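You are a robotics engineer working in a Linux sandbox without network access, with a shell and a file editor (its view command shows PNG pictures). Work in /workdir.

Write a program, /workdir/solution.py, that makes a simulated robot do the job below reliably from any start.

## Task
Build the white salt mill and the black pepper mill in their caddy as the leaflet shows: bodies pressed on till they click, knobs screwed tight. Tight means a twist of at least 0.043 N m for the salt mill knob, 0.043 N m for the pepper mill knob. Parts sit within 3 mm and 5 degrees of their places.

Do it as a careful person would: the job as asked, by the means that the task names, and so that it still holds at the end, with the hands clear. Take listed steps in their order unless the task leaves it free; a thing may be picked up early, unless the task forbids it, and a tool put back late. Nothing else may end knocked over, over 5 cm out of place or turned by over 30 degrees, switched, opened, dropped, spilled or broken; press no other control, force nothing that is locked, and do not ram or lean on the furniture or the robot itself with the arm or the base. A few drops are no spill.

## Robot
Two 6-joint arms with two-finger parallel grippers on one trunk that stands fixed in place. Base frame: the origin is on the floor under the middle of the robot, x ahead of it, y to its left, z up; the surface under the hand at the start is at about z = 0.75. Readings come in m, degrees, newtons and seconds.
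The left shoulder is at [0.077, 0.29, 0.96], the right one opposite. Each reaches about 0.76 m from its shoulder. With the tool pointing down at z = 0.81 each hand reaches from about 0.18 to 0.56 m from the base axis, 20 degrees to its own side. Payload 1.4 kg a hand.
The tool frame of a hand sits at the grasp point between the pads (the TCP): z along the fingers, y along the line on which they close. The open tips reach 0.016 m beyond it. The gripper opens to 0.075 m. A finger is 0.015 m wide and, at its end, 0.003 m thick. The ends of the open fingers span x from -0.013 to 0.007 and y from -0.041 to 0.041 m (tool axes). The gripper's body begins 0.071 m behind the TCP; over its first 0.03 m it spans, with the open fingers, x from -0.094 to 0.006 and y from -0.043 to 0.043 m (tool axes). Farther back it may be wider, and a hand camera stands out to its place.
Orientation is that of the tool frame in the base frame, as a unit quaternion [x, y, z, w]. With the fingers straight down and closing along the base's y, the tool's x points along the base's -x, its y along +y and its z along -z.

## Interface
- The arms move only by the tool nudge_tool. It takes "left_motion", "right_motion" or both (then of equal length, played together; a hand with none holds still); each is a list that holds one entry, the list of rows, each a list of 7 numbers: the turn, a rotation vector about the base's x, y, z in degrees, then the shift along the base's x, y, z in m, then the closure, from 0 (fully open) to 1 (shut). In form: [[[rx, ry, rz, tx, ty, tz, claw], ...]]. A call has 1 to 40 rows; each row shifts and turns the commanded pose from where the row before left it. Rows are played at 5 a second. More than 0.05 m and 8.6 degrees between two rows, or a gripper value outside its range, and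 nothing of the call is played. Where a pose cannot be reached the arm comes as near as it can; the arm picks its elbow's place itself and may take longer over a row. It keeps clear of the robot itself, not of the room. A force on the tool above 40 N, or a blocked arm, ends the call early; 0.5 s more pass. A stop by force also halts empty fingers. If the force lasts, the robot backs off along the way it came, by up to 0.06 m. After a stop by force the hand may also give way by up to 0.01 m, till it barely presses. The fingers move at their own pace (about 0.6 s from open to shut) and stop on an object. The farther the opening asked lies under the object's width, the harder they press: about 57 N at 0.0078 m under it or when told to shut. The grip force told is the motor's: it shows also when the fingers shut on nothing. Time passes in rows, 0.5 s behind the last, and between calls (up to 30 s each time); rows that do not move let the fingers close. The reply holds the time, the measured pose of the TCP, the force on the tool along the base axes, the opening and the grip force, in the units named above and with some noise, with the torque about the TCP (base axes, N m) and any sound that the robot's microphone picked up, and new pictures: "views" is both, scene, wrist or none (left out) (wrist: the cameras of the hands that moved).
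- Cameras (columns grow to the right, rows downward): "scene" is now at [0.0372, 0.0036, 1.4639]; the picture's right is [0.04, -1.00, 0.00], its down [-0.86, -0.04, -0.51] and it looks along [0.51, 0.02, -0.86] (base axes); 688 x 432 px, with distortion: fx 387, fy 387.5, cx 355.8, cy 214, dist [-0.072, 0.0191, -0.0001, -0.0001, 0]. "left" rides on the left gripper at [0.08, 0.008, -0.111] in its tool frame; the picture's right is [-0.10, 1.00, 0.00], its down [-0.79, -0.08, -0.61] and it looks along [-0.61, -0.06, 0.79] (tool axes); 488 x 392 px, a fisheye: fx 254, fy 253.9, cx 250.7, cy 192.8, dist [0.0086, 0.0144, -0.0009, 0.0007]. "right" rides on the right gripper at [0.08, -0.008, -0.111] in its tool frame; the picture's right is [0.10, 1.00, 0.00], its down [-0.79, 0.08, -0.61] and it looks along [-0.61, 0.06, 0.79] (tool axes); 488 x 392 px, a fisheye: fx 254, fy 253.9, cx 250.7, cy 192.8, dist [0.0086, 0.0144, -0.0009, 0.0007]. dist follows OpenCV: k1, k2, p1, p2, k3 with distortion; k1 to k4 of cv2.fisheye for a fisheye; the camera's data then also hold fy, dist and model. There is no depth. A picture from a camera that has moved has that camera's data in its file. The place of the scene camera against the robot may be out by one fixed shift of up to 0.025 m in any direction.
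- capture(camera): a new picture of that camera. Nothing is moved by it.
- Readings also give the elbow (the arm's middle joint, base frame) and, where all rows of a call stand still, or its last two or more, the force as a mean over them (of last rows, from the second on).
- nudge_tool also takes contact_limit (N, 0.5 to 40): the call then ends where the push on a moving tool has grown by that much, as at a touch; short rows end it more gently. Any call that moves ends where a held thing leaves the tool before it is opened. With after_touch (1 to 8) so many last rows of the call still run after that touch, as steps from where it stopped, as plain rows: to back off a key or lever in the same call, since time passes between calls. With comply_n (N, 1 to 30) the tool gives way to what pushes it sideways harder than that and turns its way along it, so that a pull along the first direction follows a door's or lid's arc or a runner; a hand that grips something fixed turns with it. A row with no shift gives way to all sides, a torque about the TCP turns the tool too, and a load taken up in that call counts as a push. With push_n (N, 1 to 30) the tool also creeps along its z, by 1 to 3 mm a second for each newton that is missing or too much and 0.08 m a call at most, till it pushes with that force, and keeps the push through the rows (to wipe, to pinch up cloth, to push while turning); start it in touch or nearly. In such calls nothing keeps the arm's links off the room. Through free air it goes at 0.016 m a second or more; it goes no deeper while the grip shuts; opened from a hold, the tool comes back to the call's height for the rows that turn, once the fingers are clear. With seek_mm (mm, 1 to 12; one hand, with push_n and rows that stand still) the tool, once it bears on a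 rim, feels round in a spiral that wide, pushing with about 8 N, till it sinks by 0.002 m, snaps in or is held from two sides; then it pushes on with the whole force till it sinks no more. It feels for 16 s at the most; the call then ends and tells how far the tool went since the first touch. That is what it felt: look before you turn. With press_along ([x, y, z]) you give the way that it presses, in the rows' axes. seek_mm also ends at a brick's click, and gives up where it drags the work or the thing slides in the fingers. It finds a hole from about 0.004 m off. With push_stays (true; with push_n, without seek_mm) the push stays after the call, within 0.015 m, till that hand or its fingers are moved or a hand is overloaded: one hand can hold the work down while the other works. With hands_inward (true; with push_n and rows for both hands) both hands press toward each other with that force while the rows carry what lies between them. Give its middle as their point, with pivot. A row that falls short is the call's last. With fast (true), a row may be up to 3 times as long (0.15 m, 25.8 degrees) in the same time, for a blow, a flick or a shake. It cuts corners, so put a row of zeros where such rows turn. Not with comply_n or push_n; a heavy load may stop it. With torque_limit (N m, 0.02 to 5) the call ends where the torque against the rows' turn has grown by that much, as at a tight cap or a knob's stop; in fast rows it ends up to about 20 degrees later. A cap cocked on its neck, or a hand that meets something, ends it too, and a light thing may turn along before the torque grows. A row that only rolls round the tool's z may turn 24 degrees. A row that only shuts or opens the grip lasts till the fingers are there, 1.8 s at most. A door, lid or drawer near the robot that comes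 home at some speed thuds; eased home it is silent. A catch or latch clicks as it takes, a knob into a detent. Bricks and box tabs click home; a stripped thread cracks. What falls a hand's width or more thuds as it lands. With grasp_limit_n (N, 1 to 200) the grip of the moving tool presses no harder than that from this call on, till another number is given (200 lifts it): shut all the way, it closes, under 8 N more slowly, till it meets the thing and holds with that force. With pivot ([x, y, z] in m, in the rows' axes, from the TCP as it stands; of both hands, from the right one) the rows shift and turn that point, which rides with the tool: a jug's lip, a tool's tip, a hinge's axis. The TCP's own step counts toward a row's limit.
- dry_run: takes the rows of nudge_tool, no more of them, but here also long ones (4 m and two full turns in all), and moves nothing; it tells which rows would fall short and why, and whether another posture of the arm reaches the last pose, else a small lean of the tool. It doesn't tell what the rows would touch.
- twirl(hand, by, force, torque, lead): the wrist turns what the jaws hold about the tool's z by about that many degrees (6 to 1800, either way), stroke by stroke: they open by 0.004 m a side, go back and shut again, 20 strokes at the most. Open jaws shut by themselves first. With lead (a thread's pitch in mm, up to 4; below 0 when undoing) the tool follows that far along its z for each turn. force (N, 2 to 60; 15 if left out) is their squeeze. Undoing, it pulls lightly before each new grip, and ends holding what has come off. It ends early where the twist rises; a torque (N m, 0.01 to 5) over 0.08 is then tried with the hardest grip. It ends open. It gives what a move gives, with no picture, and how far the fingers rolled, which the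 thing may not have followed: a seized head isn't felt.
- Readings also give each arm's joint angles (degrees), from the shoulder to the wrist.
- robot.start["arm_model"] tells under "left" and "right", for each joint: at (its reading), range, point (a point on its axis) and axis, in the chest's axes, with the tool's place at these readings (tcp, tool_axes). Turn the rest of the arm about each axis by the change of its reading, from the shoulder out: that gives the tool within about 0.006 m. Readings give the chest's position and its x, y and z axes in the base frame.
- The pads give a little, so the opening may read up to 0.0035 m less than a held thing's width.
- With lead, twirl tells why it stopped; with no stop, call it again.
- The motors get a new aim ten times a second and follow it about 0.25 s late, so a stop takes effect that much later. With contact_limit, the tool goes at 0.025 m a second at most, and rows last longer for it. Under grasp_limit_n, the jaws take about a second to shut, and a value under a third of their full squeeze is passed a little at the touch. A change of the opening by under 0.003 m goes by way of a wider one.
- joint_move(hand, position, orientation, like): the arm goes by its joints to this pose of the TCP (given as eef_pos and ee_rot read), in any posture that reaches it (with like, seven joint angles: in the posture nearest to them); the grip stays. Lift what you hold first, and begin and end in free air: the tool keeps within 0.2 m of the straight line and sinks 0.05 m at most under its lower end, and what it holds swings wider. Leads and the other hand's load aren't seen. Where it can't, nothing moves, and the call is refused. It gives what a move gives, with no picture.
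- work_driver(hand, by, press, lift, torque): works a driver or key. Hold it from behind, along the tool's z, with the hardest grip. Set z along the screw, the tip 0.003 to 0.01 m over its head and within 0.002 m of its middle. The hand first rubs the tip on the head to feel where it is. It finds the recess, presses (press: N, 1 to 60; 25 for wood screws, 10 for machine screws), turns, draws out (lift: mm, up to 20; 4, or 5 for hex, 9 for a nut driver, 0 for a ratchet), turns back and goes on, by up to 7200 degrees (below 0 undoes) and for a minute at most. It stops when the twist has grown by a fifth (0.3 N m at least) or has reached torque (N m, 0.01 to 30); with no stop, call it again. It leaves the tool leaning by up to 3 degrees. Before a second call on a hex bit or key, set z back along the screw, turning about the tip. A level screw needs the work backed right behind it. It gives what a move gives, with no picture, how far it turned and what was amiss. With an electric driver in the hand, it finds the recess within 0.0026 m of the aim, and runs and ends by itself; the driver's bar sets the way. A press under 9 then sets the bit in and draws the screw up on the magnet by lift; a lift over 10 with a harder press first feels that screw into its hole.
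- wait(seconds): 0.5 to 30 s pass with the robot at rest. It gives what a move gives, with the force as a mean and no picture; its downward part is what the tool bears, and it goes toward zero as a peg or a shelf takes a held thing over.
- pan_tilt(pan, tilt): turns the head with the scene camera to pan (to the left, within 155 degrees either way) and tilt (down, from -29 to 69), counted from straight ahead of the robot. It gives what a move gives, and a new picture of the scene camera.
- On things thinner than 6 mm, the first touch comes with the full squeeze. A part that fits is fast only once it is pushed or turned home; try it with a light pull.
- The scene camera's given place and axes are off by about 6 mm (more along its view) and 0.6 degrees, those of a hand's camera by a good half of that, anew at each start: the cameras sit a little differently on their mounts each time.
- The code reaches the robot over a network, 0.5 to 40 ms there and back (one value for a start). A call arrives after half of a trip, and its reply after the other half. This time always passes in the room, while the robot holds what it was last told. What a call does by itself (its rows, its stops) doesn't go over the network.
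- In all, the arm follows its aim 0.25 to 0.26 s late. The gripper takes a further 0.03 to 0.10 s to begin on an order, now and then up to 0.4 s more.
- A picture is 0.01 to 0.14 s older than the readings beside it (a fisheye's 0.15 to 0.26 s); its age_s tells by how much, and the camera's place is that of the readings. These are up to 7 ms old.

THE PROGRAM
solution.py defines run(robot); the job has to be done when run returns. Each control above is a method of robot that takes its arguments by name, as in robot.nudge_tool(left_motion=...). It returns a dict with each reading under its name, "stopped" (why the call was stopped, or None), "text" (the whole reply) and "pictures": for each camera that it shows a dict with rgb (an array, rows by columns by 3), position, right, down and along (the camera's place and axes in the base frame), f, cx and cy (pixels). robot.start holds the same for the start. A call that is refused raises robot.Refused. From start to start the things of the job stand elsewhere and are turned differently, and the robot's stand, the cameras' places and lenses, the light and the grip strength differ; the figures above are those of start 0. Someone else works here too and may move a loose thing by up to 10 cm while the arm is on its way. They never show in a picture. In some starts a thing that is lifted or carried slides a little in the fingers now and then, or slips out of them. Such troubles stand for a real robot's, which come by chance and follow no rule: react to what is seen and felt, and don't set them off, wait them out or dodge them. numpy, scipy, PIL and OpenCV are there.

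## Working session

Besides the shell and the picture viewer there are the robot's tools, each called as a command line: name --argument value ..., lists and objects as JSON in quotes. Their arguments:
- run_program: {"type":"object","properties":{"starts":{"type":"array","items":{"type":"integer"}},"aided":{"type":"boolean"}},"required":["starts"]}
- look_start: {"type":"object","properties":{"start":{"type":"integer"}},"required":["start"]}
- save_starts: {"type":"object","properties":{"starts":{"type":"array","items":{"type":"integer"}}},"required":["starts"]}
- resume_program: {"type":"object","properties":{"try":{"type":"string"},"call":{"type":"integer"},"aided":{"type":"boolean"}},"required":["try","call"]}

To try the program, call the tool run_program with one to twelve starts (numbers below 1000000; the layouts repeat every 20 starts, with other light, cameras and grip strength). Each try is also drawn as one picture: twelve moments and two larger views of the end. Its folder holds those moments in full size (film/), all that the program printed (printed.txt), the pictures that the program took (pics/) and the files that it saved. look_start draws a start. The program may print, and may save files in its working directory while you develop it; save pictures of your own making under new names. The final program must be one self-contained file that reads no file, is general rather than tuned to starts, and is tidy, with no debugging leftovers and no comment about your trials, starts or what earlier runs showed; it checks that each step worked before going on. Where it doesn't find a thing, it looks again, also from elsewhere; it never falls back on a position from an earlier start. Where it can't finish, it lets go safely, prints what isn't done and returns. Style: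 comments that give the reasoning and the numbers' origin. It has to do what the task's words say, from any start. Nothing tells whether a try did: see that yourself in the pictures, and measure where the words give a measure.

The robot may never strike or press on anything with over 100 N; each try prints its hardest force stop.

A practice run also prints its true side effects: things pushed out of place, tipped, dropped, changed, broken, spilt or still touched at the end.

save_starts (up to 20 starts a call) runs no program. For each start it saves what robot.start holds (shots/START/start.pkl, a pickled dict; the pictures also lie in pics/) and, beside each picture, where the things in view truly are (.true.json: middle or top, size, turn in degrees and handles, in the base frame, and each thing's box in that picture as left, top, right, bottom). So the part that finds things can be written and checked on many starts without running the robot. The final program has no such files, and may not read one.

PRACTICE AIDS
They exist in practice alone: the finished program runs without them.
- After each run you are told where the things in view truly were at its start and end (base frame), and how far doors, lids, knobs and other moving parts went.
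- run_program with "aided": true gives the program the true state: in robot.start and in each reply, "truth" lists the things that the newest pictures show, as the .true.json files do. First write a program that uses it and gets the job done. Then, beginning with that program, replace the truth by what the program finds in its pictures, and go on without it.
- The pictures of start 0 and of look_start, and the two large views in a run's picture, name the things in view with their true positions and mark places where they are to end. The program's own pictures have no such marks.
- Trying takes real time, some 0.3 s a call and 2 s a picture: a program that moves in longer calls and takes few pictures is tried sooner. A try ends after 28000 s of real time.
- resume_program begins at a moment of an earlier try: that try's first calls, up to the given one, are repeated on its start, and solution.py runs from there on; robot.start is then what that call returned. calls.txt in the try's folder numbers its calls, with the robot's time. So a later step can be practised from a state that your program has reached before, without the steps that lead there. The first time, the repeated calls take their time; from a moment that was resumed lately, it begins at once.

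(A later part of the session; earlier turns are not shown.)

```bash
cd /workdir && cat src/p9_job.py
```

```text
# ---------------------------------------------------------------- the job

PITCH = 0.8 * MM
# A knob goes 4.8 mm, or six turns, down its thread. It takes up to one turn more to find the
# thread, and the head turns along with it by a tenth.
TURNS = 7.6
# The task asks for 0.043 N m. The measured twist scatters by 0.013, so it has to show this, twice.
TIGHT = 0.08


class Job(Hands):
    def __init__(self, robot):
        super().__init__(robot)
        self.ready = False
        self.turned, self.tight = dict.fromkeys(MILLS, 0.0), set()

    # ------------------------------------------------ places

    def well(self, mill):
        return np.r_[self.caddy.shape.wells[MILLS.index(mill)], self.caddy.shape.floor]

    def axis(self, mill, height=0.0):
        """The point of a mill's axis this high over its foot's lower end."""
        foot = self.part(mill, "foot")
        return (foot.pose()[0] if foot.home else placed(self.well(mill)[None], *self.caddy.pose())[0]) + UP * height

    def tip(self, mill, height):
        """The point this high on the upright through the shaft's tip."""
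        p, R = self.part(mill, "shaft").pose()
        return p + R[:, 2] * SHAPES["shaft"].height + UP * (height - TIP)

    def height(self, thing):
        return thing.pose()[0][2] - self.axis(thing.mill)[2]

    def mill_stand(self, thing, rises, opening, pieces=()):
        own = [t for t in self.parts if t.mill == thing.mill and t.home] + [self.caddy]
        return Stand(self.axis(thing.mill), rises, opening, self.room([thing, *own], pieces), Room(self.clutter, own))

    def seek(self, *things):
        """Make sure that it is known where things are."""
        # A knob or a spring nearly always lands upright, so at first it is looked for like that.
        toppled = [t for t in things if t.fallen and (t.kind not in ("knob", "spring") or self.whim > 0.5)]
        if missing := [t for t in things if not t.known() and t not in toppled]:
            self.withdraw()
            self.overview()
            self.look_round(LOOKOUTS[::-1], missing)
        for thing in things:
            if thing.mill and not thing.home and (not thing.known() or thing in toppled and thing.parent is None):
                self.hunt(thing)
            if not thing.known():
                raise Setback(f"the {thing.name} is nowhere to be seen")

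    def think_again(self, thing):
        """What can't be gripped may be something else that looks like the part. Look for another
        such thing, and keep to the first only if there is none."""
        p, R = thing.pose()
        thing.found, self.doubted = False, [p]
        try:
            self.overview()
            self.look_round(LOOKOUTS[:4], [thing])
        finally:
            self.doubted = []
        if not thing.found:
            thing.attach(None, p, R, spread(np.array([4, 4, 0]), 0))

    # ------------------------------------------------ bringing a part to its mill

    def fetch(self, thing, put):
        """Take a part with a grip that also suits its mill, whose costs are put; returns the arm.
        Where that is awkward, the part is first set down at a place that is handier."""
        def picks():
            return self.vary(self.table_stand(thing, thing.pose()[0]).table(self.arms, thing.kind))

        def take(plan):
            cost, hand, lean, first = plan
            if np.isinf(cost):
                raise Setback(f"no grip brings the {thing.name} to its mill")
            self.take(self.arms[hand], thing, grip_on(thing.kind, LEANS[lean]), SPINS[first])
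            return self.arms[hand]

        pick = picks()
        direct = best_grip(pick, put)
        if direct[0] > 3 + 2 * self.whim and thing.kind != "shaft":
            ways = [(stand, stand.table(self.arms, thing.kind)) for stand in self.free_stands(thing)]
            costs = [best_grip(pick, table)[0] + best_grip(table, put)[0] + 1.5 for _, table in ways]
            if min(costs, default=np.inf) < direct[0]:
                stand, table = ways[np.argmin(costs)]
                self.put_down(take(best_grip(pick, table)), [stand])
                direct = best_grip(picks(), put)
        return take(direct)

    def reach_fallen(self, thing):
        """The costs of the grips on a fallen part; how much deeper than usual they are, and how much
        wider than the part the fingers open. Among other things they grip where there is room."""
        room, ways = self.room([thing]), []
        for deeper, gap in product((0, 15, 30, -15, -30, -45, -60) if thing.kind == "shaft" else (0, -3), (22, 10)):
            stand = self.table_stand(thing, *thing.pose(), room, gap * MM)
            table = stand.full_table(self.arms, thing.kind, deeper * MM, 0)
            unusual = 0.1 * abs(deeper) ** 0.5 + (deeper != 0) + (gap < 22)
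            ways.append((table.min() + unusual, self.vary(table), deeper * MM, gap * MM))
        return min(ways, key=lambda way: way[0])[1:]

    def pick_up(self, thing, mill):
        """Stand a fallen part up on the table. A shaft wouldn't stand, so it stays in the hand for
        the stand at its mill, and that arm is returned. Near the table a hand can tilt a part by
        about 100 degrees, and not every way. So a flat part may have to change hands, and another
        may first be laid on its side at a handier place."""
        def table(stand, arms=self.arms):
            return stand.full_table(arms, thing.kind, deeper)

        for _ in range(3):
            if thing.upright():
                return None
            pick, deeper, gap = self.reach_fallen(thing)
            stands = [mill] if thing.kind == "shaft" else self.free_stands(thing)[::2]
            ends = {stand: table(stand) for stand in stands}
            plans = [(*best_grip(pick, put, ANY_LEAN), stand) for stand, put in ends.items()]
            awkward = min(plan[0] for plan in plans) > pick.min() + 5
            if awkward and thing.kind in ("foot", "ring", "head"):
                air = np.vstack([np.min([table(stand, [arm]) for stand in self.air_stands(arm, thing)], axis=0)
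                                 for arm in self.arms])
                plans = [(*best_grip(pick, air[..., CROSSWISE], ANY_LEAN), None)]
            elif awkward:
                for stand in self.free_stands(thing, thing.shape.on_its_side()):
                    between = table(stand)
                    cost, *plan = best_grip(pick, between, ANY_LEAN)
                    onward = min(best_grip(between, put, ANY_LEAN)[0] for put in ends.values())
                    plans.append((cost + onward, *plan, stand))
            cost, hand, lean, first, stand = min(plans, key=lambda plan: plan[0])
            if np.isinf(cost):
                raise Setback(f"no grip picks the {thing.name} up")
            arm, grip = self.arms[hand], grip_on_fallen(thing.kind, ANY_LEAN[lean], deeper)
            self.take(arm, thing, grip, thing.pose()[1] @ SPINS[first], gap)
            if stand is mill:
                return arm
            if stand:
                self.put_down(arm, [stand])
            else:
                self.set_aside(self.hand_over(arm))
        raise Setback(f"the {thing.name} doesn't get upright")

    def fit(self, thing):
        arm, part = next((arm for arm in self.arms if arm.held is thing), None), PARTS[thing.kind]
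        if arm and thing.kind != "shaft":
            # A try has failed, so it is gripped anew. A shaft wouldn't stand.
            self.set_aside(arm)
        self.seek(self.caddy, thing)
        if self.whim >= 1 and thing.parent is None and not thing.handled:
            self.think_again(thing)
        stand = self.mill_stand(thing, np.linspace(part.seat, part.high, 4), part.width + 0.012)
        # A head must be free to turn by 72 degrees, to find the shaft's square.
        span = 10 * (thing.kind == "head")
        if not (arm and arm.held):
            arm = (self.pick_up(thing, stand)
                   or self.fetch(thing, over_span(self.vary(stand.table(self.arms, thing.kind)), span)))
        costs = self.vary(stand.costs(arm, arm.grip()))
        self.carry(arm, stand, np.minimum(over_span(costs, span), over_span(costs, span // 2) + 5))
        place = self.caddy.pose()[0]
        self.check({self.caddy: self.fits.get(self.caddy, 1)})
        if not self.caddy.found or np.linalg.norm(self.caddy.pose()[0] - place) > 0.005:
            raise Setback("the caddy has been moved")
        getattr(self, "fit_" + thing.kind)(arm, thing.mill)

    # ------------------------------------------------ fitting

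    def aim(self, arm, place, across=0.5, short=0.0):
        """Bring the held part onto the shoulder's arc through place(), so far short of it."""
        point = arm.held.local()[0]
        slant = arm.arc(point) / arm.arc(point)[2]
        limits = spread(np.array([across, across, 1.8]), np.array([1.2, 1.2, 3]))
        self.steer(arm, lambda: self.holding(arm, place() + short * slant), point, limits, slant=slant)

    def nod(self, arm, height):
        """Bring the held part to a height by the shoulder alone. Joints that move together
        break loose at different moments, which throws the part aside; one joint can't."""
        way = height - self.height(arm.held)
        angles = np.linspace(0, way / arm.arc(arm.held.local()[0])[2], int(abs(way) / 0.003) + 2)[1:]
        self.look(arm, arm.rows(arm.posture() + np.outer(angles, np.eye(6)[1])), free=False)

    def feel(self, arm, centre, radius, tilt):
        """Slide the held part once round a circle under a push of 2 N. The soft wrist lets it
        trail by a few millimetres, so it truly goes round a smaller circle. A tilt lowers its
        trailing side, so that a sleeve hooks on to its peg instead of sliding past it."""
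        ways = np.vstack([OUTWARD[0] / 2, OUTWARD[::12], OUTWARD[4], OUTWARD[16] / 2, 0 * UP])
        poses = [(centre + radius * way, turn(np.cross(way, UP) * tilt) @ rz(self.heading)) for way in ways]
        path = [arm.posture_for(*tool_at(arm.grip(), *pose)) for pose in poses]
        self.stir(arm.held.mill, 2)
        self.look(arm, arm.rows(path, 2.0, arm.held.local()[0]), free=False)

    def enter(self, arm, line, mouth, inside, radii=(2.5, 4, 5.5), tilt=0.0):
        """Line the held part up over a narrow mouth at this height on line(mill, height), and
        lower it till it is under the height inside. If it lands on the rim it feels round by radii
        (mm); then it is lifted and tried again, also nearer and farther, as the camera judges
        distance least well."""
        thing = arm.held
        self.lower(arm, line(thing.mill, mouth + 0.008))
        for aside in np.array([0, 0, 1.5, -1.5, 0, 3, -3]) * MM:
            def place():
                return line(thing.mill, mouth) + aside * unit((thing.pose()[0] - arm.camera.pose()[0]) * [1, 1, 0])

            self.aim(arm, place, short=0.0045)
            self.nod(arm, min(mouth - 0.0065, inside - 0.0035))
            for radius in (*radii, None):
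                if self.height(thing) < inside:
                    return
                if radius:
                    self.feel(arm, place(), radius * MM, tilt)
            self.stir(thing.mill)
            self.nod(arm, mouth + 0.009)
        raise Setback(f"the {thing.name} doesn't go in")

    def stir(self, mill, strength=1):
        """A touch may shift the caddy on the table and a mill in its well, and tilt a bare shaft."""
        foot, shaft = self.part(mill, "foot"), self.part(mill, "shaft")
        self.belief.loosen(self.caddy.block, strength * spread(np.array([0.3, 0.3, 0]), np.array([0, 0, 0.3])))
        if foot.home:
            self.belief.fade(foot.block, 0.8, spread(np.array([0.9, 0.9, 0.3]), 0))
        if shaft.home and not self.part(mill, "head").home:
            self.belief.fade(shaft.block, 0.85, spread(0.3, np.array([0.6, 0.6, 0])))

    def leave(self, arm, play, rise, gap=0.012):
        """Let go of a part on its seat, where it has this much play (mm), and draw the hand up."""
        thing, seat = arm.held, PARTS[arm.held.kind].seat
        if thing.kind == "foot":
            thing.attach(self.caddy, self.well(thing.mill), np.eye(3), spread(np.array([play, play, 0.3]), 0))
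        else:
            if thing.kind == "knob":
                seat = np.clip(self.height(thing), seat + 0.003, seat + 0.0055)
            thing.attach(self.part(thing.mill, "foot"), UP * seat, np.eye(3), spread(np.array([play, play, 0.4]), 0))
        thing.home = True
        self.stir(thing.mill)
        self.let_go(arm, gap)
        if self.rise(arm, rise).get(thing, 1) < 0.3:
            thing.home = thing.found = False
            raise Setback(f"the {thing.name} isn't seen in its place")

    # ------------------------------------------------ the leaflet's steps
    # Heights are over the foot's lower end: the well's rim is at 7.4 mm, the foot's socket at 14.6,
    # its rim at 19.6, the ring's top at 30 and the body's top at 100.

    def fit_foot(self, arm, mill):
        self.enter(arm, self.axis, 0.0074, 0.0052)
        self.leave(arm, 0.9, 0.04)

    def fit_shaft(self, arm, mill):
        self.enter(arm, self.axis, 0.0146, 0.011)
        self.lower(arm, self.axis(mill, 0.003), touch=True)
        self.leave(arm, 0.3, self.axis(mill, TIP + 0.024)[2] - arm.pose()[0][2], 0.022)

    def fit_ring(self, arm, mill):
        self.aim(arm, lambda: self.tip(mill, TIP + 0.01), 1.5)
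        self.lower(arm, self.axis(mill, 0.085))
        self.lower(arm, self.axis(mill, 0.045))
        self.enter(arm, self.axis, 0.0196, 0.0175)
        self.leave(arm, 0.5, 0.13)

    def fit_spring(self, arm, mill):
        self.enter(arm, self.tip, TIP, TIP - 0.003, radii=())
        for height in (0.11, 0.07, 0.033):
            self.lower(arm, self.axis(mill, height))
        self.leave(arm, 1.2, 0.12)

    def fit_body(self, arm, mill):
        self.aim(arm, lambda: self.tip(mill, TIP + 0.01), 1.5)
        self.lower(arm, self.axis(mill, 0.085))
        self.clicked = False
        try:
            self.enter(arm, self.axis, 0.03, 0.0265, radii=(5, 7.5, 10), tilt=4 * DEG)
            self.lower(arm, self.axis(mill, 0.012), touch=True)
            for force in (4, 9, 15):
                if not self.clicked:
                    self.press(arm, force)
        finally:
            # A body that has clicked would lift its foot, so it is let go even after a stop.
            if not self.clicked:
                self.play(arm, arm.ease() + arm.still(2))
            if self.clicked and arm.held:
                self.leave(arm, 0.2, 0.065)
        if not self.clicked:
            raise Setback(f"the {mill} body didn't click")

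    def fit_head(self, arm, mill):
        head, first = arm.held, self.heading
        self.enter(arm, self.tip, TIP, TIP - 0.0035, radii=())
        # Its square hole meets the shaft's square at 120 mm, and takes it within 13 degrees either
        # way. It is lifted before each turn, or it would drag the shaft round.
        for angle in (0, 18, 36, 54, 72, 63, 45, 27, 9):
            if angle:
                self.lower(arm, self.tip(mill, 0.127))
                self.heading = first - angle * DEG
                self.play(arm, arm.rows(arm.line(*self.holding(arm, self.tip(mill, 0.126)))))
                self.aim(arm, lambda: self.tip(mill, 0.124), 0.8)
            self.lower(arm, self.tip(mill, 0.114), touch=True)
            if self.height(head) < 0.118:
                break
        else:
            raise Setback(f"the {mill} head doesn't go over the shaft's square")
        self.enter(arm, self.axis, 0.1, 0.099)
        self.press(arm, 2)
        self.leave(arm, 0.5, 0.055)

    def fit_knob(self, arm, mill):
        self.enter(arm, self.tip, TIP, TIP - 0.0035)
        self.press(arm, 2)
        self.leave(arm, 0.5, 0.04)

    # ------------------------------------------------ screwing

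    def knob_costs(self, mill, arms, pieces=()):
        stand = self.mill_stand(self.part(mill, "knob"), PARTS["knob"].seat + np.array([0, 0.02, 0.05]), 0.03, pieces)
        return stand.table(arms, "knob")

    def start_strokes(self, arm, knob, stroke):
        lean, first, count = stroke
        if not count:
            raise Setback(f"no room to turn the {knob.name}")
        # The head's dome falls away round the knob, which leaves room to grip under its taper.
        self.grip, self.headings = grip_on("knob", LEANS[lean], 0.0015), YAWS[first] - YAWS[:count + 1]
        self.surround(arm, knob, self.grip, SPINS[first], 0.03)

    def swing(self, arm, knob, headings, push=0.0):
        """Rows that swing the hand round the knob's axis."""
        path = np.array([arm.posture_for(*tool_at(self.grip, knob.pose()[0], rz(a))) for a in headings])
        if arm.leeway(path).min() < -5 * DEG:
            raise Setback(f"the hand can't swing round the {knob.name}")
        return arm.rows(path, push, self.grip[0])

    def swing_back(self, arm, knob):
        self.stir(knob.mill)
        self.belief.loosen(knob.block, spread(np.array([0.1, 0.1, 0.15]), 0))
        self.look(arm, self.swing(arm, knob, self.headings[-2::-1]))
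        self.steer(arm, lambda: tool_at(self.grip, knob.pose()[0], rz(self.headings[0])), PAD, spread(1.0, 3), 3)

    def run_down(self, mill):
        """Turn the knob down its thread with one hand. A push of 2 N makes the thread take, and
        brakes the head on the body."""
        knob = self.part(mill, "knob")
        self.seek(knob)
        strokes = [widest_stroke(table) for table in self.knob_costs(mill, self.arms)]
        arm, stroke = max(zip(self.arms, strokes),
                          key=lambda pair: pair[1][2] * (1 + self.whim * self.rng.random()) - 4 * pair[0].resting)
        self.start_strokes(arm, knob, stroke)
        sweep = (self.headings[0] - self.headings[-1]) / (2 * np.pi)
        while True:
            self.shut(arm, knob, 12)
            self.play(arm, self.swing(arm, knob, self.headings[1:], 2.0))
            self.let_go(arm, 0.01)
            self.turned[mill] += sweep
            knob.p[2] = max(knob.p[2] - 0.9 * PITCH * sweep, PARTS["knob"].seat)
            if self.turned[mill] >= TURNS:
                return self.rise(arm, 0.05)
            self.swing_back(arm, knob)

    def plan_tightening(self, mill):
        """The best pair: one hand lying nearly level round the head, the other turning the knob."""
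        head, leans, plans = self.part(mill, "head"), np.array([80, 90]) * DEG, []
        margin = 0.018 * (1 + self.whim * (self.rng.random() - 0.35))
        stand = self.mill_stand(head, PARTS["head"].seat + np.array([0, 0.02, 0.05]), 0.07)
        for holder, table in zip(self.arms, self.vary(stand.table(self.arms, "head", leans))):
            # It is least in the way when it points at the other arm's shoulder.
            way = shoulder(-holder.side) - head.pose()[0]
            for costs, lean in zip(table + 0.5 * wrap(YAWS - np.arctan2(way[1], way[0])) ** 2, leans):
                if np.isfinite(costs.min()):
                    grip, spin = grip_on("head", lean), SPINS[costs.argmin()]
                    pieces = holder.berth(margin, holder.posture_for(*tool_at(grip, head.pose()[0], spin)))
                    stroke = widest_stroke(self.knob_costs(mill, [self.other(holder)], pieces)[0])
                    merit = min(stroke[2], 10) - 2 * costs.min() - abs(LEANS[stroke[0]]) / (20 * DEG)
                    plans.append((merit - 50 * (not stroke[2]), holder, grip, spin, stroke))
        if not plans:
            raise Setback(f"no hand can hold the {head.name}")
        return max(plans, key=lambda plan: plan[0])[1:]

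    def twist(self, arm, knob):
        """Swing the hand clockwise; returns the torque about the knob's axis against it."""
        self.play(arm, self.swing(arm, knob, self.headings[1:]) + arm.still(2))
        torques = [arm.moment[2]]
        # One reading scatters by 0.022 N m.
        for _ in range(5):
            self.play(arm, arm.still(1))
            torques.append(arm.moment[2])
        return np.mean(torques)

    def tighten(self, mill):
        """Hold the head and turn the knob till the fingers slip round it. At a grip of 15 N they do
        at about 0.12 N m, so they can't strip the thread; if they slip too soon, they grip harder.
        The arm's own friction is measured first, with open fingers."""
        head, knob = self.part(mill, "head"), self.part(mill, "knob")
        self.seek(knob)
        holder, grip, spin, stroke = self.plan_tightening(mill)
        arm = self.other(holder)
        self.surround(holder, head, grip, spin, 0.07)
        self.shut(holder, head, 25)
        holder.steadying = True
        self.stir(mill)
        self.start_strokes(arm, knob, stroke)
        idle, torques, force = self.twist(arm, knob), [0.0], 15
        if abs(idle) > 0.1:
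            raise Setback("the hands are in each other's way")
        while min(torques[-2:]) < TIGHT:
            turns = len(torques) * (self.headings[0] - self.headings[-1]) / (2 * np.pi)
            if turns > 3.5:
                raise Setback(f"the {knob.name} doesn't get tight")
            if torques[-1] < TIGHT and (min(torques[-2:]) > 0.025 or turns > 2):
                force = min(force + 4, 31)
            self.swing_back(arm, knob)
            self.shut(arm, knob, force)
            torques.append(self.twist(arm, knob) - idle)
            self.let_go(arm, 0.01)
        self.rise(arm, 0.05)
        self.rest(arm)
        holder.steadying = False
        self.let_go(holder, 0.025)
        self.rise(holder, 0.05)
        if self.height(knob) > PARTS["knob"].seat + 0.0025:
            raise Setback(f"the {knob.name} isn't down on the head")
        self.tight.add(mill)
        print(f"The {knob.name} took a twist of {np.mean(torques[-2:]):.2f} N m.")

    # ------------------------------------------------ the whole job

    def prepare(self):
        """Find the things, and learn from them how the arms and cameras truly sit."""
        for arm in self.arms:
            self.rest(arm)
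        self.overview()
        self.look_round(LOOKOUTS[:4])
        self.look_round(LOOKOUTS[4:], self.things)
        self.ready = True

    def left_to_do(self):
        """The steps that aren't done, in the leaflet's order: name, method and its arguments."""
        return ([("look over the table", self.prepare)] * (not self.ready)
                + [(f"fit the {t.name}", self.fit, t) for t in self.parts if not t.home]
                + [(f"screw down the {mill} knob", self.run_down, mill) for mill in MILLS if self.turned[mill] < TURNS]
                + [(f"tighten the {mill} knob", self.tighten, mill) for mill in MILLS if mill not in self.tight])

    def build(self):
        """Do the steps, each with up to six tries; returns why it gave up, if it did."""
        setbacks, why = Counter(), None
        while steps := self.left_to_do():
            name, step, *arguments = steps[0]
            try:
                if why and self.ready:
                    self.withdraw()
                    self.overview()
                why, self.whim = None, min(0.5 * setbacks[name], 1.5)
                step(*arguments)
            except TROUBLES as setback:
                why, setbacks[name] = setback, setbacks[name] + 1
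                print(f"Trying to {name}: {why}.")
                if setbacks[name] == 6:
                    return why

    def finish(self):
        """Put down what is still in a hand, a shaft in its holder, and take the hands clear."""
        self.withdraw()
        for arm in self.arms:
            if arm.held and arm.held.kind == "shaft":
                socket = placed(SOCKETS, *self.holder.pose())[MILLS.index(arm.held.mill)]
                self.put_down(arm, [self.table_stand(arm.held, socket)])
            elif arm.held:
                self.set_aside(arm)
            self.rest(arm)


def run(robot):
    job = Job(robot)
    job.build()
    for _ in range(3):
        try:
            job.finish()
            break
        except TROUBLES as setback:
            print(f"Clearing the hands: {setback}.")
    left = [name for name, *_ in job.left_to_do()]
    print("Not done: " + "; ".join(left) + "." if left else "Both mills are built, and their knobs are tight.")
```

```bash
cd /workdir && cat src/p6_world.py src/p5_find.py; cat dev/exp23.py; cat /tmp/g.py
```

```text
# ---------------------------------------------------------------- the robot and what it knows

MILLS = ("salt", "pepper")
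SOCKETS = np.array([(-30, 0, 2), (30, 0, 2)]) * MM
# What tells the slabs' two ends apart: the caddy's white lettering, and the salt shaft's white cone.
MARKS = {"caddy": box(-65, 65, -37, -28, 18, 18, 3), "holder": box(-34, -26, -4, 4, 14, 20, 3)}
# How light things are, as the logarithm of their ratio to the wood.
TONES = {"salt": (-0.1, 2), "pepper": (-4, -0.15), "salt knob": (0.1, 2), "pepper knob": (-4, -0.6),
         "spring": (-0.6, 0.2), "caddy": (-0.9, 0.6), "holder": (-0.75, 0.15)}
# Things that are looked for together, as they look alike, and how clearly they must stand out.
LOOKALIKES = {("caddy",): 0.55, ("holder",): 0.65, ("body",): 0.6, ("foot", "head"): 0.68, ("ring",): 0.68,
              ("knob",): 0.65, ("spring",): 0.5}


class Setback(Exception):
    """A step didn't work out as planned; the job goes on from what is then seen."""


# A picture or a posture that the geometry can't digest is a setback like any other.
TROUBLES = (Setback, ArithmeticError, LookupError, ValueError, cv2.error)


class World:
    """The robot's calls, and the belief about arms, cameras and things that follows from them."""

    def __init__(self, robot):
        self.robot, self.reply, self.clicked, self.adrift = robot, robot.start, False, False
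        self.rng = np.random.default_rng(0)
        self.belief = Belief()
        self.arms = [Arm(self.belief, name, robot.start) for name in SIDE]
        self.head = Frame(self.belief)
        self.caddy, self.holder = Thing(self.belief, "caddy"), Thing(self.belief, "holder")
        self.parts = [Thing(self.belief, kind, mill) for kind in PARTS for mill in MILLS]
        self.things = [self.caddy, self.holder, *self.parts]
        for mill in MILLS:
            self.part(mill, "shaft").attach(*self.socket(mill))
        # Of all else on the table, in cells of 8 mm: how high it can be, and where something was seen.
        self.ceiling, self.suspect = np.full(GRID[::4, ::4].shape[:2], 0.5), False
        self.clutter = np.zeros(CELLS, np.float32)
        self.doubted = []  # places whose sightings are passed over for now

    def part(self, mill, kind):
        return next(t for t in self.parts if (t.mill, t.kind) == (mill, kind))

    def socket(self, mill):
        """A shaft's pose in its holder, as for attach."""
        return self.holder, SOCKETS[MILLS.index(mill)], np.eye(3), spread(0.6, np.array([0.4, 0.4, 0]))

    def other(self, arm):
        return self.arms[arm is self.arms[0]]

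    def known(self):
        return [t for t in self.things if t.known()]

    # ------------------------------------------------ calls

    def call(self, tool, **arguments):
        try:
            self.reply = getattr(self.robot, tool)(**arguments)
        except self.robot.Refused as refusal:
            self.lose_aim(refusal)
        for arm in self.arms:
            arm.read(self.reply)
        sounds = " ".join(line for line in self.reply["text"].split("\n") if line.startswith("heard"))
        self.clicked |= "snap" in sounds or "click" in sounds
        return self.reply

    def lose_aim(self, why):
        """After a stop the robot's aim is only known to lie near the readings."""
        for arm in self.arms:
            arm.aim = arm.read_pose
        self.adrift = True
        raise Setback(why)

    def play(self, arm, rows, views="none", **options):
        for first in range(0, len(rows), 40):
            reply = self.call("nudge_tool", **{arm.name + "_motion": [rows[first:first + 40]]},
                              views=views if first + 40 >= len(rows) else "none", **options)
            why, thing = reply["stopped"], arm.held
            if "out of reach" in reply["text"]:
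                why = "a pose was out of reach"
                arm.barred.append(arm.posture())
            if thing and ("left the tool" in str(why) or arm.opening < 0.4 * PARTS[thing.kind].width):
                thing.found, thing.fallen, arm.held = False, True, None
                why = f"the {thing.name} slipped out of the fingers"
            if why:
                self.lose_aim(why)

    # ------------------------------------------------ following things by their edges

    def take_in(self, view, things, solid=True):
        """Fit the things' outlines to a picture and learn from those that fit; returns how well
        each thing in view fits, from 0 to 1."""
        def traced():
            solids = [(t.shape, *t.pose()) for t in things if solid]
            traces = [t for t in (Trace(view, thing, solids) for thing in things) if len(t.points) >= 10]
            for trace in traces:
                trace.linearise()
            return traces

        prior, traces = self.belief.x.copy(), traced()
        doubt = np.array([t.doubt() for t in traces])
        if (doubt > 2).any():
            search(self.belief, view, traces, self.rng)
        for reaches in ((4, 2.5), (2, 1.5)):
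            traces = traced()
            if traces:
                P = settle(self.belief, view, traces, prior, reaches)
        good = [t for t in traces if t.support > 0.3]
        # After a wide search a middling fit may be chance.
        if not good or np.median(doubt) > 6 and np.mean([t.support for t in traces]) < 0.45:
            self.belief.x = prior
        else:
            self.belief.P = P if len(good) == len(traces) else settle(self.belief, view, good, prior, (1.5,))
        view.refresh()
        return {t.thing: t.support for t in traces}

    def trial(self, view, thing, *pose):
        """How well a thing's outline would fit a picture from where it is, or from another pose
        (given as for attach). The belief stays as it was."""
        kept = thing.parent, thing.p, thing.R, thing.found, self.belief.x.copy(), self.belief.P.copy()
        if pose:
            thing.attach(*pose)
        fit = self.take_in(view, [thing]).get(thing, 0.0)
        thing.parent, thing.p, thing.R, thing.found, self.belief.x, self.belief.P = kept
        view.refresh()
        return fit

    def follow_slide(self, view, thing):
        """A held part may slide along its axis and swivel between the pads. Where its outline fits
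        badly, the likeliest such moves are tried, and one is believed if it fits clearly better."""
        (p, R), arm, present = thing.local(), thing.parent, self.trial(view, thing)
        if not 0 < present < 0.67:
            return
        poses = [(PAD + ry(swivel * DEG) @ (p + slide * MM * R[:, 2] - PAD), ry(swivel * DEG) @ R)
                 for slide in range(-16, 8) for swivel in range(-6, 7)]
        points, normals = outline(view, thing.shape, *thing.pose(), [(thing.shape, *thing.pose())])
        uv = view.project(placed(placed(points, *map(np.array, zip(*poses))), *arm.pose()))
        merits = view.edge_score(uv.reshape(len(poses), -1, 2), normals, 1).mean(axis=1)
        doubt = spread(np.array([1, 0.3, 1]), np.array([0.4, 1, 0.3]))
        fit, pose = max(((self.trial(view, thing, arm, *pose, doubt), pose)
                         for pose in [(p, R), *(poses[k] for k in np.argsort(-merits)[:4])]), key=lambda pair: pair[0])
        if fit > present + 0.13:
            thing.attach(arm, *pose, doubt)

    def tell_apart(self, view, thing):
        """From afar a foot and a head look alike. Where the outline of the other fits clearly
        better in a hand's picture, the two have been mistaken for each other."""
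        twin = self.part(thing.mill, "head" if thing.kind == "foot" else "foot")
        here, there = ((None, t.pose()[0], np.eye(3), spread(np.array([5, 5, 0]), 0)) for t in (thing, twin))
        loose = not (twin.found and twin.parent)
        if loose and self.trial(view, twin, *here) > max(0.6, self.trial(view, thing, *here) + 0.12):
            thing.attach(*there)
            thing.found = twin.found
            twin.attach(*here)

    def see(self, arm):
        """Learn from the hand's picture in the last reply."""
        self.view = view = View(self.reply["pictures"][arm.name], arm.camera)
        if arm.opening > 0.06 and not arm.held:
            arm.fingers.shape = Fingers(arm.opening)
            self.take_in(view, [arm.fingers], solid=False)
            view.responses.clear()
        arm.mask(view)
        for X in self.other(arm).pieces():
            view.cover(X, 1)
        # A spring's coils have edges everywhere, so its outline would fit at any height.
        if arm.held and arm.held.kind != "spring":
            self.follow_slide(view, arm.held)
        self.fits = self.take_in(view, self.known())
        for thing, fit in self.fits.items():
            standing = thing.parent is None and thing.found and not thing.fallen
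            if thing.kind in ("foot", "head") and standing and fit < 0.5:
                self.tell_apart(view, thing)
        for mill in MILLS:
            foot, shaft = self.part(mill, "foot"), self.part(mill, "shaft")
            # A shaft that has slipped out may have dropped back into its holder.
            if self.holder.found and not shaft.found and self.trial(view, shaft, *self.socket(mill)) > 0.55:
                shaft.attach(*self.socket(mill))
            if foot.parent is self.caddy:
                # The well leaves the foot 1.6 mm each way.
                off = self.belief.x[foot.block][:2]
                off *= 1.8 * MM / max(np.linalg.norm(off), 1.8 * MM)
        return self.fits

    # ------------------------------------------------ finding things by their colour

    def pin(self, view, thing, p, R):
        """Set a thing on the table where it shows in a picture. That ties it to the camera, to
        about a pixel, and so it shares the doubt of the camera's place."""
        slab = isinstance(thing.shape, Slab)
        thing.attach(None, p, R, spread(np.array([200, 200, 0]), np.array([0, 0, 90 * slab])))
        X = placed(thing.shape.cloud[::4] if slab else UP[None] * thing.shape.height / 2, p, R)
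        self.belief.confirm(view.flow(X).reshape(-1, 6) @ (thing.twists() - view.camera.twists()) / 0.8)

    def discover(self, chart):
        """Look for all that is missing, large things first, as they hide and resemble the most."""
        for thing in self.known():
            chart.explain(thing)
        for kinds, least in LOOKALIKES.items():
            while offers := [offer for kind in kinds for offer in self.offers(chart, kind, least)]:
                _, thing, p, R = max(offers, key=lambda offer: offer[0])
                self.pin(chart.view, thing, p, R)
                for t in self.known():
                    if thing in t.carriers():
                        chart.explain(t)
        self.carve(chart)

    def offers(self, chart, kind, least):
        """The sightings that suit a missing thing of a kind: merit, thing and pose."""
        missing, shape = [t for t in self.things if t.kind == kind and not t.found], SHAPES[kind]
        for score, p, R in chart.sightings(shape, least) if missing else ():
            edges, p, R = chart.sharpen(shape, p, R)
            tone = np.median(chart.lightness(placed(shape.cloud * [0.8, 0.8, 1], p, R)))
            for thing in missing:
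                if kind in MARKS:
                    # Parts may hide the marks later on, but then the former turn is known.
                    ways, former = (R, rz(np.pi) @ R), thing.pose()
                    R = max(ways, key=lambda R: R[:, 0] @ former[1][:, 0] if former[0].any()
                            else chart.lightness(placed(MARKS[kind], p, R)).mean())
                darkest, lightest = TONES.get(kind) or TONES.get(thing.name) or TONES[thing.mill]
                if darkest < tone < lightest and all(np.linalg.norm(p - place) > 0.03 for place in self.doubted):
                    # A foot's many fine rims show less clearly than a head's few.
                    yield score + edges + 0.17 * (kind == "foot"), thing, p, R

    def audit(self, chart, things):
        """Check that things still stand where they are thought to, and look for the missing."""
        for thing in things:
            chart.explained[:] = 0
            for t in self.known():
                if thing not in t.carriers():
                    chart.explain(t)
            p, R = thing.pose()
            score, place = chart.match(chart.evidence(), thing.shape, p, R, 12)
            thing.found = chart.filled(thing) > 0.35 and (score < 0.5 or np.linalg.norm(place - p) < 0.007)
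        chart.explained[:] = 0
        self.discover(chart)

    def carve(self, chart):
        """Bound the height of all that isn't of the kit: nothing stands where wood shows through."""
        kit = cv2.dilate(chart.explained, disc(4)) > 0
        strange = cv2.morphologyEx(np.uint8(chart.seen & (chart.odd > 0.3) & ~kit), cv2.MORPH_OPEN, disc(2))
        # Closing fills what shows through a clear thing.
        strange = cv2.dilate(cv2.morphologyEx(strange, cv2.MORPH_CLOSE, disc(12)), disc(2)) > 0
        clear = np.pad(chart.seen[1:-1, 1:-1] & ~strange[1:-1, 1:-1], 1)
        for height in np.r_[0:0.1:0.01, 0.1:0.25:0.02]:
            cells = cell(chart.shadow(GRID[::4, ::4] + UP * height) * CELL + CORNER)
            self.ceiling[clear[cells[..., 0], cells[..., 1]] & (self.ceiling > height)] = height
        # The robot's own base shows before the table's edge.
        self.suspect = self.suspect | (strange & (GRID[..., 0] > 0.24))[::4, ::4]
        tops = np.where(self.suspect & (self.ceiling > 0), TABLE + self.ceiling + 0.005, 0)
        self.clutter = np.roll(np.kron(tops, np.ones((4, 4))), (-2, -2), (0, 1)).astype(np.float32)

    def overview(self):
        """Check and find things with the head's camera; both hands must be at rest."""
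        picture = self.call("pan_tilt", pan=0, tilt=52)["pictures"]["scene"]
        first = not self.head.p.any()
        if first:
            axes = np.array([picture[axis] for axis in ("right", "down", "along")]).T
            self.head.attach(None, picture["position"], Rotation.from_matrix(axes).as_matrix(), spread(13, 0.5))
        view = View(picture, self.head)
        for arm in self.arms:
            for X in arm.pieces():
                view.cover(X, 15 if first else 4)
        self.audit(Chart(view), [t for t in self.known() if t.parent is None])

# ---------------------------------------------------------------- finding things

# Maps of the table have cells of 2 mm, and reach farther than the hands do.
CELL, CORNER, CELLS = 2 * MM, np.array([0.0, -0.8]), (480, 800)
GRID = np.dstack([CORNER + CELL * np.dstack(np.indices(CELLS)), np.full(CELLS, TABLE)])


def cell(X):
    return np.clip((X[..., :2] - CORNER) / CELL + 0.5, 0, np.subtract(CELLS, 1)).astype(np.int32)


def disc(radius):
    return cv2.getStructuringElement(cv2.MORPH_ELLIPSE, (2 * radius + 1,) * 2)


def ramp(value, low, high):
    return np.clip((value - low) / (high - low), 0, 1)


def fill(image, cells, value):
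    hull = cv2.convexHull(np.ascontiguousarray(cells[:, ::-1] * 8, np.float32)).round().astype(np.int32)
    return cv2.fillConvexPoly(image, hull, value, shift=3)


class Chart:
    """A picture laid flat on the table, and how clearly each cell shows something other than
    wood. Colours count against the wood nearby, so light, shade and cast don't matter."""

    def __init__(self, view):
        self.view, self.eye = view, view.p
        uv = view.project(GRID).reshape(*CELLS, 2)
        steep = np.linalg.norm(GRID - view.p, axis=2) < 2.2 * (view.p[2] - TABLE)
        self.seen = (view.at(view.free, uv) > 0) & steep
        red, green, blue = np.log(np.maximum(view.sample(uv), 0) + 6).transpose(2, 0, 1)
        colour = np.dstack([red - blue, green - 0.6 * red - 0.4 * blue, (red + green + blue) / 3])
        # Wood is the only warm colour that covers much of the table.
        usual = np.median(colour[self.seen & (colour[..., 0] > 0.3)], axis=0) if self.seen.any() else np.zeros(3)
        wood = self.seen & (np.abs(colour - usual) < [0.25, 0.1, 0.7]).all(axis=2)
        for _ in range(2):
            weight = np.float32(wood)[..., None]
            sums = cv2.GaussianBlur(cv2.resize(np.dstack([colour * weight, weight]), None, fx=0.25, fy=0.25,
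                                               interpolation=cv2.INTER_AREA), (0, 0), 4)
            warmth, tint, light = (colour - cv2.resize((sums[..., :3] + 0.003 * usual) / (sums[..., 3:] + 0.003),
                                                       CELLS[::-1])).transpose(2, 0, 1)
            # The kit is white, grey, steel and black; what is green or orange isn't of it.
            foreign = np.maximum(ramp(tint, 0.1, 0.25), ramp(warmth, 0.25, 0.5)) * ramp(light, -0.9, -0.6)
            self.odd = np.max([ramp(-warmth, 0.08, 0.33), ramp(-light, 0.3, 0.6), foreign], axis=0)
            wood = self.seen & (cv2.dilate(self.odd, disc(2)) < 0.2)
        self.light, self.explained = light, np.zeros(CELLS, np.uint8)
        # Nothing of the kit is 0.12 m both ways; the robot's base shows before the table's edge.
        vast = cv2.morphologyEx(np.uint8(~self.seen | (self.odd > 0.4)), cv2.MORPH_OPEN, np.ones((61, 61), np.uint8))
        self.blind = (vast > 0) | ~self.seen | (GRID[..., 0] < 0.22) | (cv2.dilate(foreign, disc(2)) > 0.6)

    def shadow(self, X):
        """Where points show in the chart, in cells."""
        reach = (self.eye[2] - TABLE) / np.maximum(self.eye[2] - X[..., 2:], 0.02)
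        return (self.eye[:2] + (X[..., :2] - self.eye[:2]) * reach - CORNER) / CELL

    def explain(self, thing):
        for X in thing.pieces(0.005):
            fill(self.explained, self.shadow(X), 1)

    def evidence(self):
        """1 for what may be a part, 0 for wood, and a half where the picture can't tell."""
        blind = self.blind | (cv2.dilate(self.explained, disc(2)) > 0)
        return np.pad(np.where(blind, 0.5, self.odd), 200, constant_values=0.5).astype(np.float32)

    def filled(self, thing):
        """How much of a thing's outline shows something."""
        inner = np.zeros(CELLS, np.uint8)
        for X in thing.pieces():
            fill(inner, self.shadow(X), 1)
        return self.evidence()[200:-200, 200:-200][inner > 0].mean() if inner.any() else 0.5

    def match(self, evidence, shape, p, R, reach):
        """Shift a shape by up to reach cells to where it covers the most evidence and has the
        least just round it. Returns the difference of the two, and the place."""
        spots = [self.shadow(placed(X, p, R)) for X in shape.pieces()]
        low = np.floor(np.vstack(spots).min(axis=0)).astype(int) - 5
        high = np.ceil(np.vstack(spots).max(axis=0)).astype(int) + 6
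        if (low < reach - 200).any() or (high > np.add(CELLS, 200 - reach)).any():
            return 0.0, p
        inner = np.zeros(high - low, np.uint8)
        for spot in spots:
            fill(inner, spot - low, 1)
        outer = cv2.dilate(inner, disc(4)) - cv2.dilate(inner, disc(1))
        window = evidence[tuple(slice(a + 200 - reach, b + 200 + reach) for a, b in zip(low, high))]
        scores = cv2.matchTemplate(window, np.float32(inner / inner.sum() - outer / outer.sum()), cv2.TM_CCORR)
        shift = np.subtract(np.unravel_index(scores.argmax(), scores.shape), reach)
        return scores.max(), p + np.r_[shift * CELL * (1 - shape.height / 2 / (self.eye[2] - TABLE)), 0]

    def sharpen(self, shape, p, R):
        """Move a shape a little to where its rims lie best on the picture's edges. Returns how
        well they do, and the pose."""
        points, normals = outline(self.view, shape, p, R, [(shape, p, R)], 1.0)
        if len(points) < 5:
            return 0.0, p, R
        places = p + np.array([(x, y, 0) for x in range(-3, 4) for y in range(-3, 4)]) * MM
        turns = [rz(a * DEG) @ R for a in range(-3, 4)] if isinstance(shape, Slab) else [R]
        uv = self.view.project(np.array([placed(points, places, axes) for axes in turns])).reshape(-1, len(points), 2)
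        merits = self.view.edge_score(uv, normals, 0).mean(axis=1)
        return merits.max(), places[merits.argmax() % len(places)], turns[merits.argmax() // len(places)]

    def lightness(self, X):
        cells = cell(self.shadow(X) * CELL + CORNER)
        return self.light[cells[..., 0], cells[..., 1]]

    def sightings(self, shape, least):
        """Poses on the table at which the shape stands out by least or more: (score, p, R)."""
        evidence, found = self.evidence(), []
        shown = (evidence * (evidence != 0.5))[200:-200, 200:-200]
        girth = min(shape.half) if isinstance(shape, Slab) else shape.radius
        if girth < 0.012:
            # A small part is a spot of its own, not much larger than itself. A spot at the edge of
            # what is seen may be the end of something large.
            _, spots, sizes, _ = cv2.connectedComponentsWithStats(cv2.dilate(np.uint8(shown > 0.25), disc(1)))
            small = sizes[:, 4] * CELL ** 2 < (4.6 * girth) ** 2 + 0.0003
            small[spots[~self.seen]] = False
            shown = shown * small[spots]
        mass = cv2.blur(shown, (int(1.4 * girth / CELL),) * 2)
        turns = [rz(a * DEG) for a in range(0, 180, 6)] if isinstance(shape, Slab) else [np.eye(3)]
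        # A shape's outline changes slowly with its place, so one serves for a tile of 25 cells.
        for tile in np.unique(np.argwhere(mass > least) // 25, axis=0):
            p = np.r_[CORNER + (tile * 25 + 12) * CELL, TABLE]
            p[:2] += (self.eye - p)[:2] * shape.height / 2 / (self.eye[2] - TABLE)
            score, p, R = max(((*self.match(evidence, shape, p, R, 13), R) for R in turns), key=lambda m: m[0])
            if score > 0.7 * least:
                found.append(max(((*self.match(evidence, shape, p, spin @ R, 5), spin @ R)
                                  for spin in turns[:2] + turns[-1:]), key=lambda m: m[0]))
        found.sort(key=lambda m: -m[0])
        return [(score, p, R) for k, (score, p, R) in enumerate(found)
                if score > least and mass[tuple(cell(self.shadow(p + UP * shape.height / 2) * CELL + CORNER))] > 0.2
                and all(np.linalg.norm(p - other[1]) > girth for other in found[:k])]


@lru_cache
def aspects(shape):
    """The edges that an eye 0.3 m off sees from every 6 degrees round a part's y axis: 70 rows of
    place (from the part's middle) and direction each, and how long they are in all."""
    middle, sets = UP * shape.height / 2, []
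    for R in (ry(a * DEG) for a in range(0, 181, 6)):
        eye = middle + 0.3 * R[:, 2]
        rows = shape.edges(eye)
        rows = rows[~hidden(rows[:, :3], eye, [(shape, 0 * UP, np.eye(3))]), :6] - [*middle, 0, 0, 0]
        sets.append(rows[np.unique(np.floor(rows[:, :3] @ R[:, :2] / (1.5 * MM)), axis=0, return_index=True)[1]])
    lengths = np.array([len(rows) for rows in sets])
    return np.array([rows[np.linspace(0, len(rows) - 1, 70).astype(int)] for rows in sets]), lengths / lengths.mean()


class Hunt:
    """The search for a fallen part in several pictures. It may lie any way up and lean on other
    things, so its middle and the direction of its axis are both free."""

    def __init__(self, charts, shape, known, rng):
        self.charts, self.shape, self.rng, self.evidence = charts, shape, rng, []
        bare = np.ones(CELLS, np.uint8)
        for X in (X for thing in known for X in thing.pieces()):
            fill(bare, cell(X), 0)
        reach = np.hypot(shape.radius, shape.height / 2) + 0.003
        self.alone = cv2.distanceTransform(bare, cv2.DIST_L2, 3) * CELL > reach
        for chart in charts:
            chart.explained[:] = 0
            for thing in known:
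                chart.explain(thing)
                # The part may lie on a slab, so a slab's edges stay in the picture.
                for X in thing.pieces() if thing.mill else ():
                    chart.view.cover(X, 1)
            chart.view.responses.clear()
            self.evidence.append(chart.evidence()[200:-200, 200:-200] - 0.5)

    def colours(self, k, X):
        cells = cell(self.charts[k].shadow(X) * CELL + CORNER)
        return self.evidence[k][cells[..., 0], cells[..., 1]]

    def spots(self, places):
        """Those places on the table over which two pictures or more show something."""
        X = places + UP * min(self.shape.radius, 0.01)
        return places[np.sum([self.colours(k, X) for k in range(len(self.charts))], axis=0) > 0.6]

    def merits(self, middles, axes, slack):
        """How well poses suit the pictures' edges and colours. Chance edges score about 0.3."""
        (rows, lengths), total, count = aspects(self.shape), np.zeros(len(axes)), np.full(len(axes), 0.5)
        for k, chart in enumerate(self.charts):
            view = chart.view
            seen = view.at(view.free, view.project(middles)) > 0
            if seen.any():
                sight, z = unit(view.p - middles[seen]), axes[seen]
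                y = unit(np.cross(z, sight))
                pose = middles[seen], np.stack([np.cross(y, z), y, z], axis=-1)
                aspect = np.round(np.arccos(np.clip((sight * z).sum(axis=1), -1, 1)) / (6 * DEG)).astype(int)
                X, along = rows[aspect, :, :3], rows[aspect, :, 3:]
                uv, on = (view.project(placed(Y, *pose)).reshape(len(z), -1, 2) for Y in (X, X + MM * along))
                edges = view.edge_score(uv, (on - uv)[..., ::-1] * [-1, 1], slack, 0.3).mean(axis=1) - 0.3
                inner = self.colours(k, placed(X * [0.6, 0.6, 0.9], *pose)).mean(axis=1)
                total[seen] += edges * lengths[aspect] + 0.6 * inner
                count += seen
        # A part rests on the table or on something low. With nothing to lean on, it is on an end or on its side.
        gap, alone = middles[:, 2] - self.shape.depth(axes) - TABLE, self.alone[tuple(cell(middles).T)]
        aslant = np.abs(axes[:, 2]) * np.hypot(axes[:, 0], axes[:, 1])
        unheld = np.maximum(np.maximum(-gap, gap * alone) - 0.002, 0)
        return total / count - 2 * np.abs(gap) - 20 * unheld - 0.4 * aslant * alone

    def best(self, places, count):
        """Try many poses that cover one of the places, and then, ever more finely, round the best
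        of them and round the best of each direction. Returns the merit, middle and axis."""
        shape, rng = self.shape, self.rng
        # A third stand upright; of the rest, half lie the flatter the more slender the part is.
        flat = rng.choice([1, 1.5 * shape.radius / shape.height, 1e4], count)
        axes = unit(rng.standard_normal((count, 3)) * np.c_[np.ones((count, 2)), flat])
        middles = places[rng.integers(len(places), size=count)]
        middles[:, :2] += axes[:, :2] * rng.uniform(-0.5, 0.5, (count, 1)) * shape.height
        middles[:, 2] += shape.depth(axes) + rng.exponential(0.003, count)
        for slack, kept in ((4, 150), (4, 90), (2, 45), (2, 24), (1, 12), (1, 6), (1, 0)):
            merits = self.merits(middles, axes, slack)
            order = np.argsort(-merits)
            if not kept:
                return merits[order[0]], middles[order[0]], axes[order[0]]
            leaders = np.sort(np.unique(np.round(axes[order] * 2.5), axis=0, return_index=True)[1])
            best = np.r_[order[:kept], order[leaders[:kept // 3]]]
            k, stride = rng.choice(best, 1200), slack * MM * rng.uniform(0.2, 1.3, (1200, 1))
            swing = 1.5 * stride / max(shape.height / 2, shape.radius)
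            middles = np.vstack([middles[best], middles[k] + stride * rng.standard_normal((1200, 3))])
            axes = np.vstack([axes[best], unit(axes[k] + swing * rng.standard_normal((1200, 3)))])

class Exp(Lab):
  """up to the bodies; a false spring is planted; the bodies are pressed hard at once"""
  def left_to_do(s): return [x for x in super().left_to_do() if 'head' not in x[0] and 'knob' not in x[0]]
  def prepare(s):
    super().prepare();t=s.part('pepper','spring');say('spring was',t.pose()[0]*1000);t.attach(None,[.6396,-.6668,TABLE],np.eye(3),spread(np.array([3,3,0]),0))
  def lower(s,arm,p,touch=False):
    if arm.held.kind=='body' and touch: p=p+UP*.004
    return super().lower(arm,p,touch)
  def press(s,arm,force):
    say('force',force);return super().press(arm,15 if arm.held.kind=='body' else force)
  def think_again(s,t):
    say('think_again',t.name,s.calls);super().think_again(t);say(' now',t.pose()[0]*1000)
exec(open('/workdir/dev/state.py').read())
class R: pass
L=pickle.load(open('/workdir/runs/035_start173/log.pkl','rb'))
sc=pickle.load(open('/workdir/runs/035_start173/scenes.pkl','rb'))[0]
R.start=L[0];R.Refused=Exception;R.pan_tilt=lambda **k:sc['reply']
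s=Job0(R)
o=World.offers
def offers(self,chart,kind,least):
    if kind=='spring':
        print('--')
        for score,p,A in chart.sightings(SHAPES[kind],.3):
            e,p,A=chart.sharpen(SHAPES[kind],p,A);print(p*1000,'score %.2f edges %.2f tone %.2f'%(score,e,np.median(chart.lightness(placed(SHAPES[kind].cloud*[.8,.8,1],p,A)))))
    return o(self,chart,kind,least)
World.offers=offers
s.overview()
```

```bash
cd /workdir && sed -n 40,60p runs/036_start173/log.txt; grep -n "SETBACK\|think" runs/036_start173/log.txt runs/035_start173/log.txt; cat runs/036_start173/printed.txt | tail -20
```

```text
rest(left) [11 t36]
 look 12 r [ 1.1 -1.2  0.3] [-0.2  0.1  0.2] lag0.2 w75.2 cpu0.2  
  audit [] missing []
spring was [593.8 268.  750. ]
fit(salt foot) [12 t41]
seek(caddy salt foot) [12 t41]
fetch(salt foot) [12 t41]
take(left salt foot) [12 t41]
surround left salt foot lean 5 yaw 15 [12]
rest(right) [12 t41]
   MOVED salt spring 12 13 [ 525. -335.  758.] [593. 263. 758.] tilt 0 0
   MOVED salt spring 13 13 [593. 263. 758.] [ 525. -335.  758.] tilt 0 0
rest(right) [13 t43]
   MOVED salt spring 13 14 [ 525. -335.  758.] [593. 263. 758.] tilt 0 0
   MOVED salt spring 14 14 [593. 263. 758.] [ 525. -335.  758.] tilt 0 0
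 look 14 l [ 1.7  0.6 -0.7] [-0.  -0.1  0. ] lag0.2 w75.3 cpu0.1 sfo:76 | salt foot err [-0.9  4.6  0.5] tilt 0/0.0
   MOVED salt spring 14 15 [ 525. -335.  758.] [593. 263. 758.] tilt 0 0
   MOVED salt spring 15 15 [593. 263. 758.] [ 525. -335.  758.] tilt 0 0
 look 15 l [ 0.3  1.1 -0. ] [ 0.1 -0.   0.1] lag0.2 w75.3 cpu0.1 sfo:78 | salt foot err [-0.8  4.6  0.5] tilt 0/0.0
   MOVED salt spring 15 16 [ 525. -335.  758.] [593. 263. 758.] tilt 0 0
   MOVED salt spring 16 16 [593. 263. 758.] [ 525. -335.  758.] tilt 0 0
runs/036_start173/log.txt:441:SETBACK 148 Trying to fit the pepper spring: no grip brings the pepper spring to its mill.
runs/036_start173/log.txt:538:SETBACK 209 Trying to fit the pepper body: stopped in row 6 (right hand): the arm was blocked; the commanded pose is now the measured one.
runs/035_start173/log.txt:233:SETBACK 134 Trying to fit the pepper spring: no grip brings the pepper spring to its mill.
runs/035_start173/log.txt:242:SETBACK 137 Trying to fit the pepper spring: no grip brings the pepper spring to its mill.
runs/035_start173/log.txt:249:SETBACK 138 Trying to fit the pepper spring: no grip brings the pepper spring to its mill.
runs/035_start173/log.txt:256:SETBACK 139 Trying to fit the pepper spring: no grip brings the pepper spring to its mill.
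runs/035_start173/log.txt:263:SETBACK 140 Trying to fit the pepper spring: no grip brings the pepper spring to its mill.
runs/035_start173/log.txt:270:SETBACK 141 Trying to fit the pepper spring: no grip brings the pepper spring to its mill.
SETBACK 148 Trying to fit the pepper spring: no grip brings the pepper spring to its mill.
SETBACK 209 Trying to fit the pepper body: stopped in row 6 (right hand): the arm was blocked; the commanded pose is now the measured one.
Both mills are built, and their knobs are tight.
```

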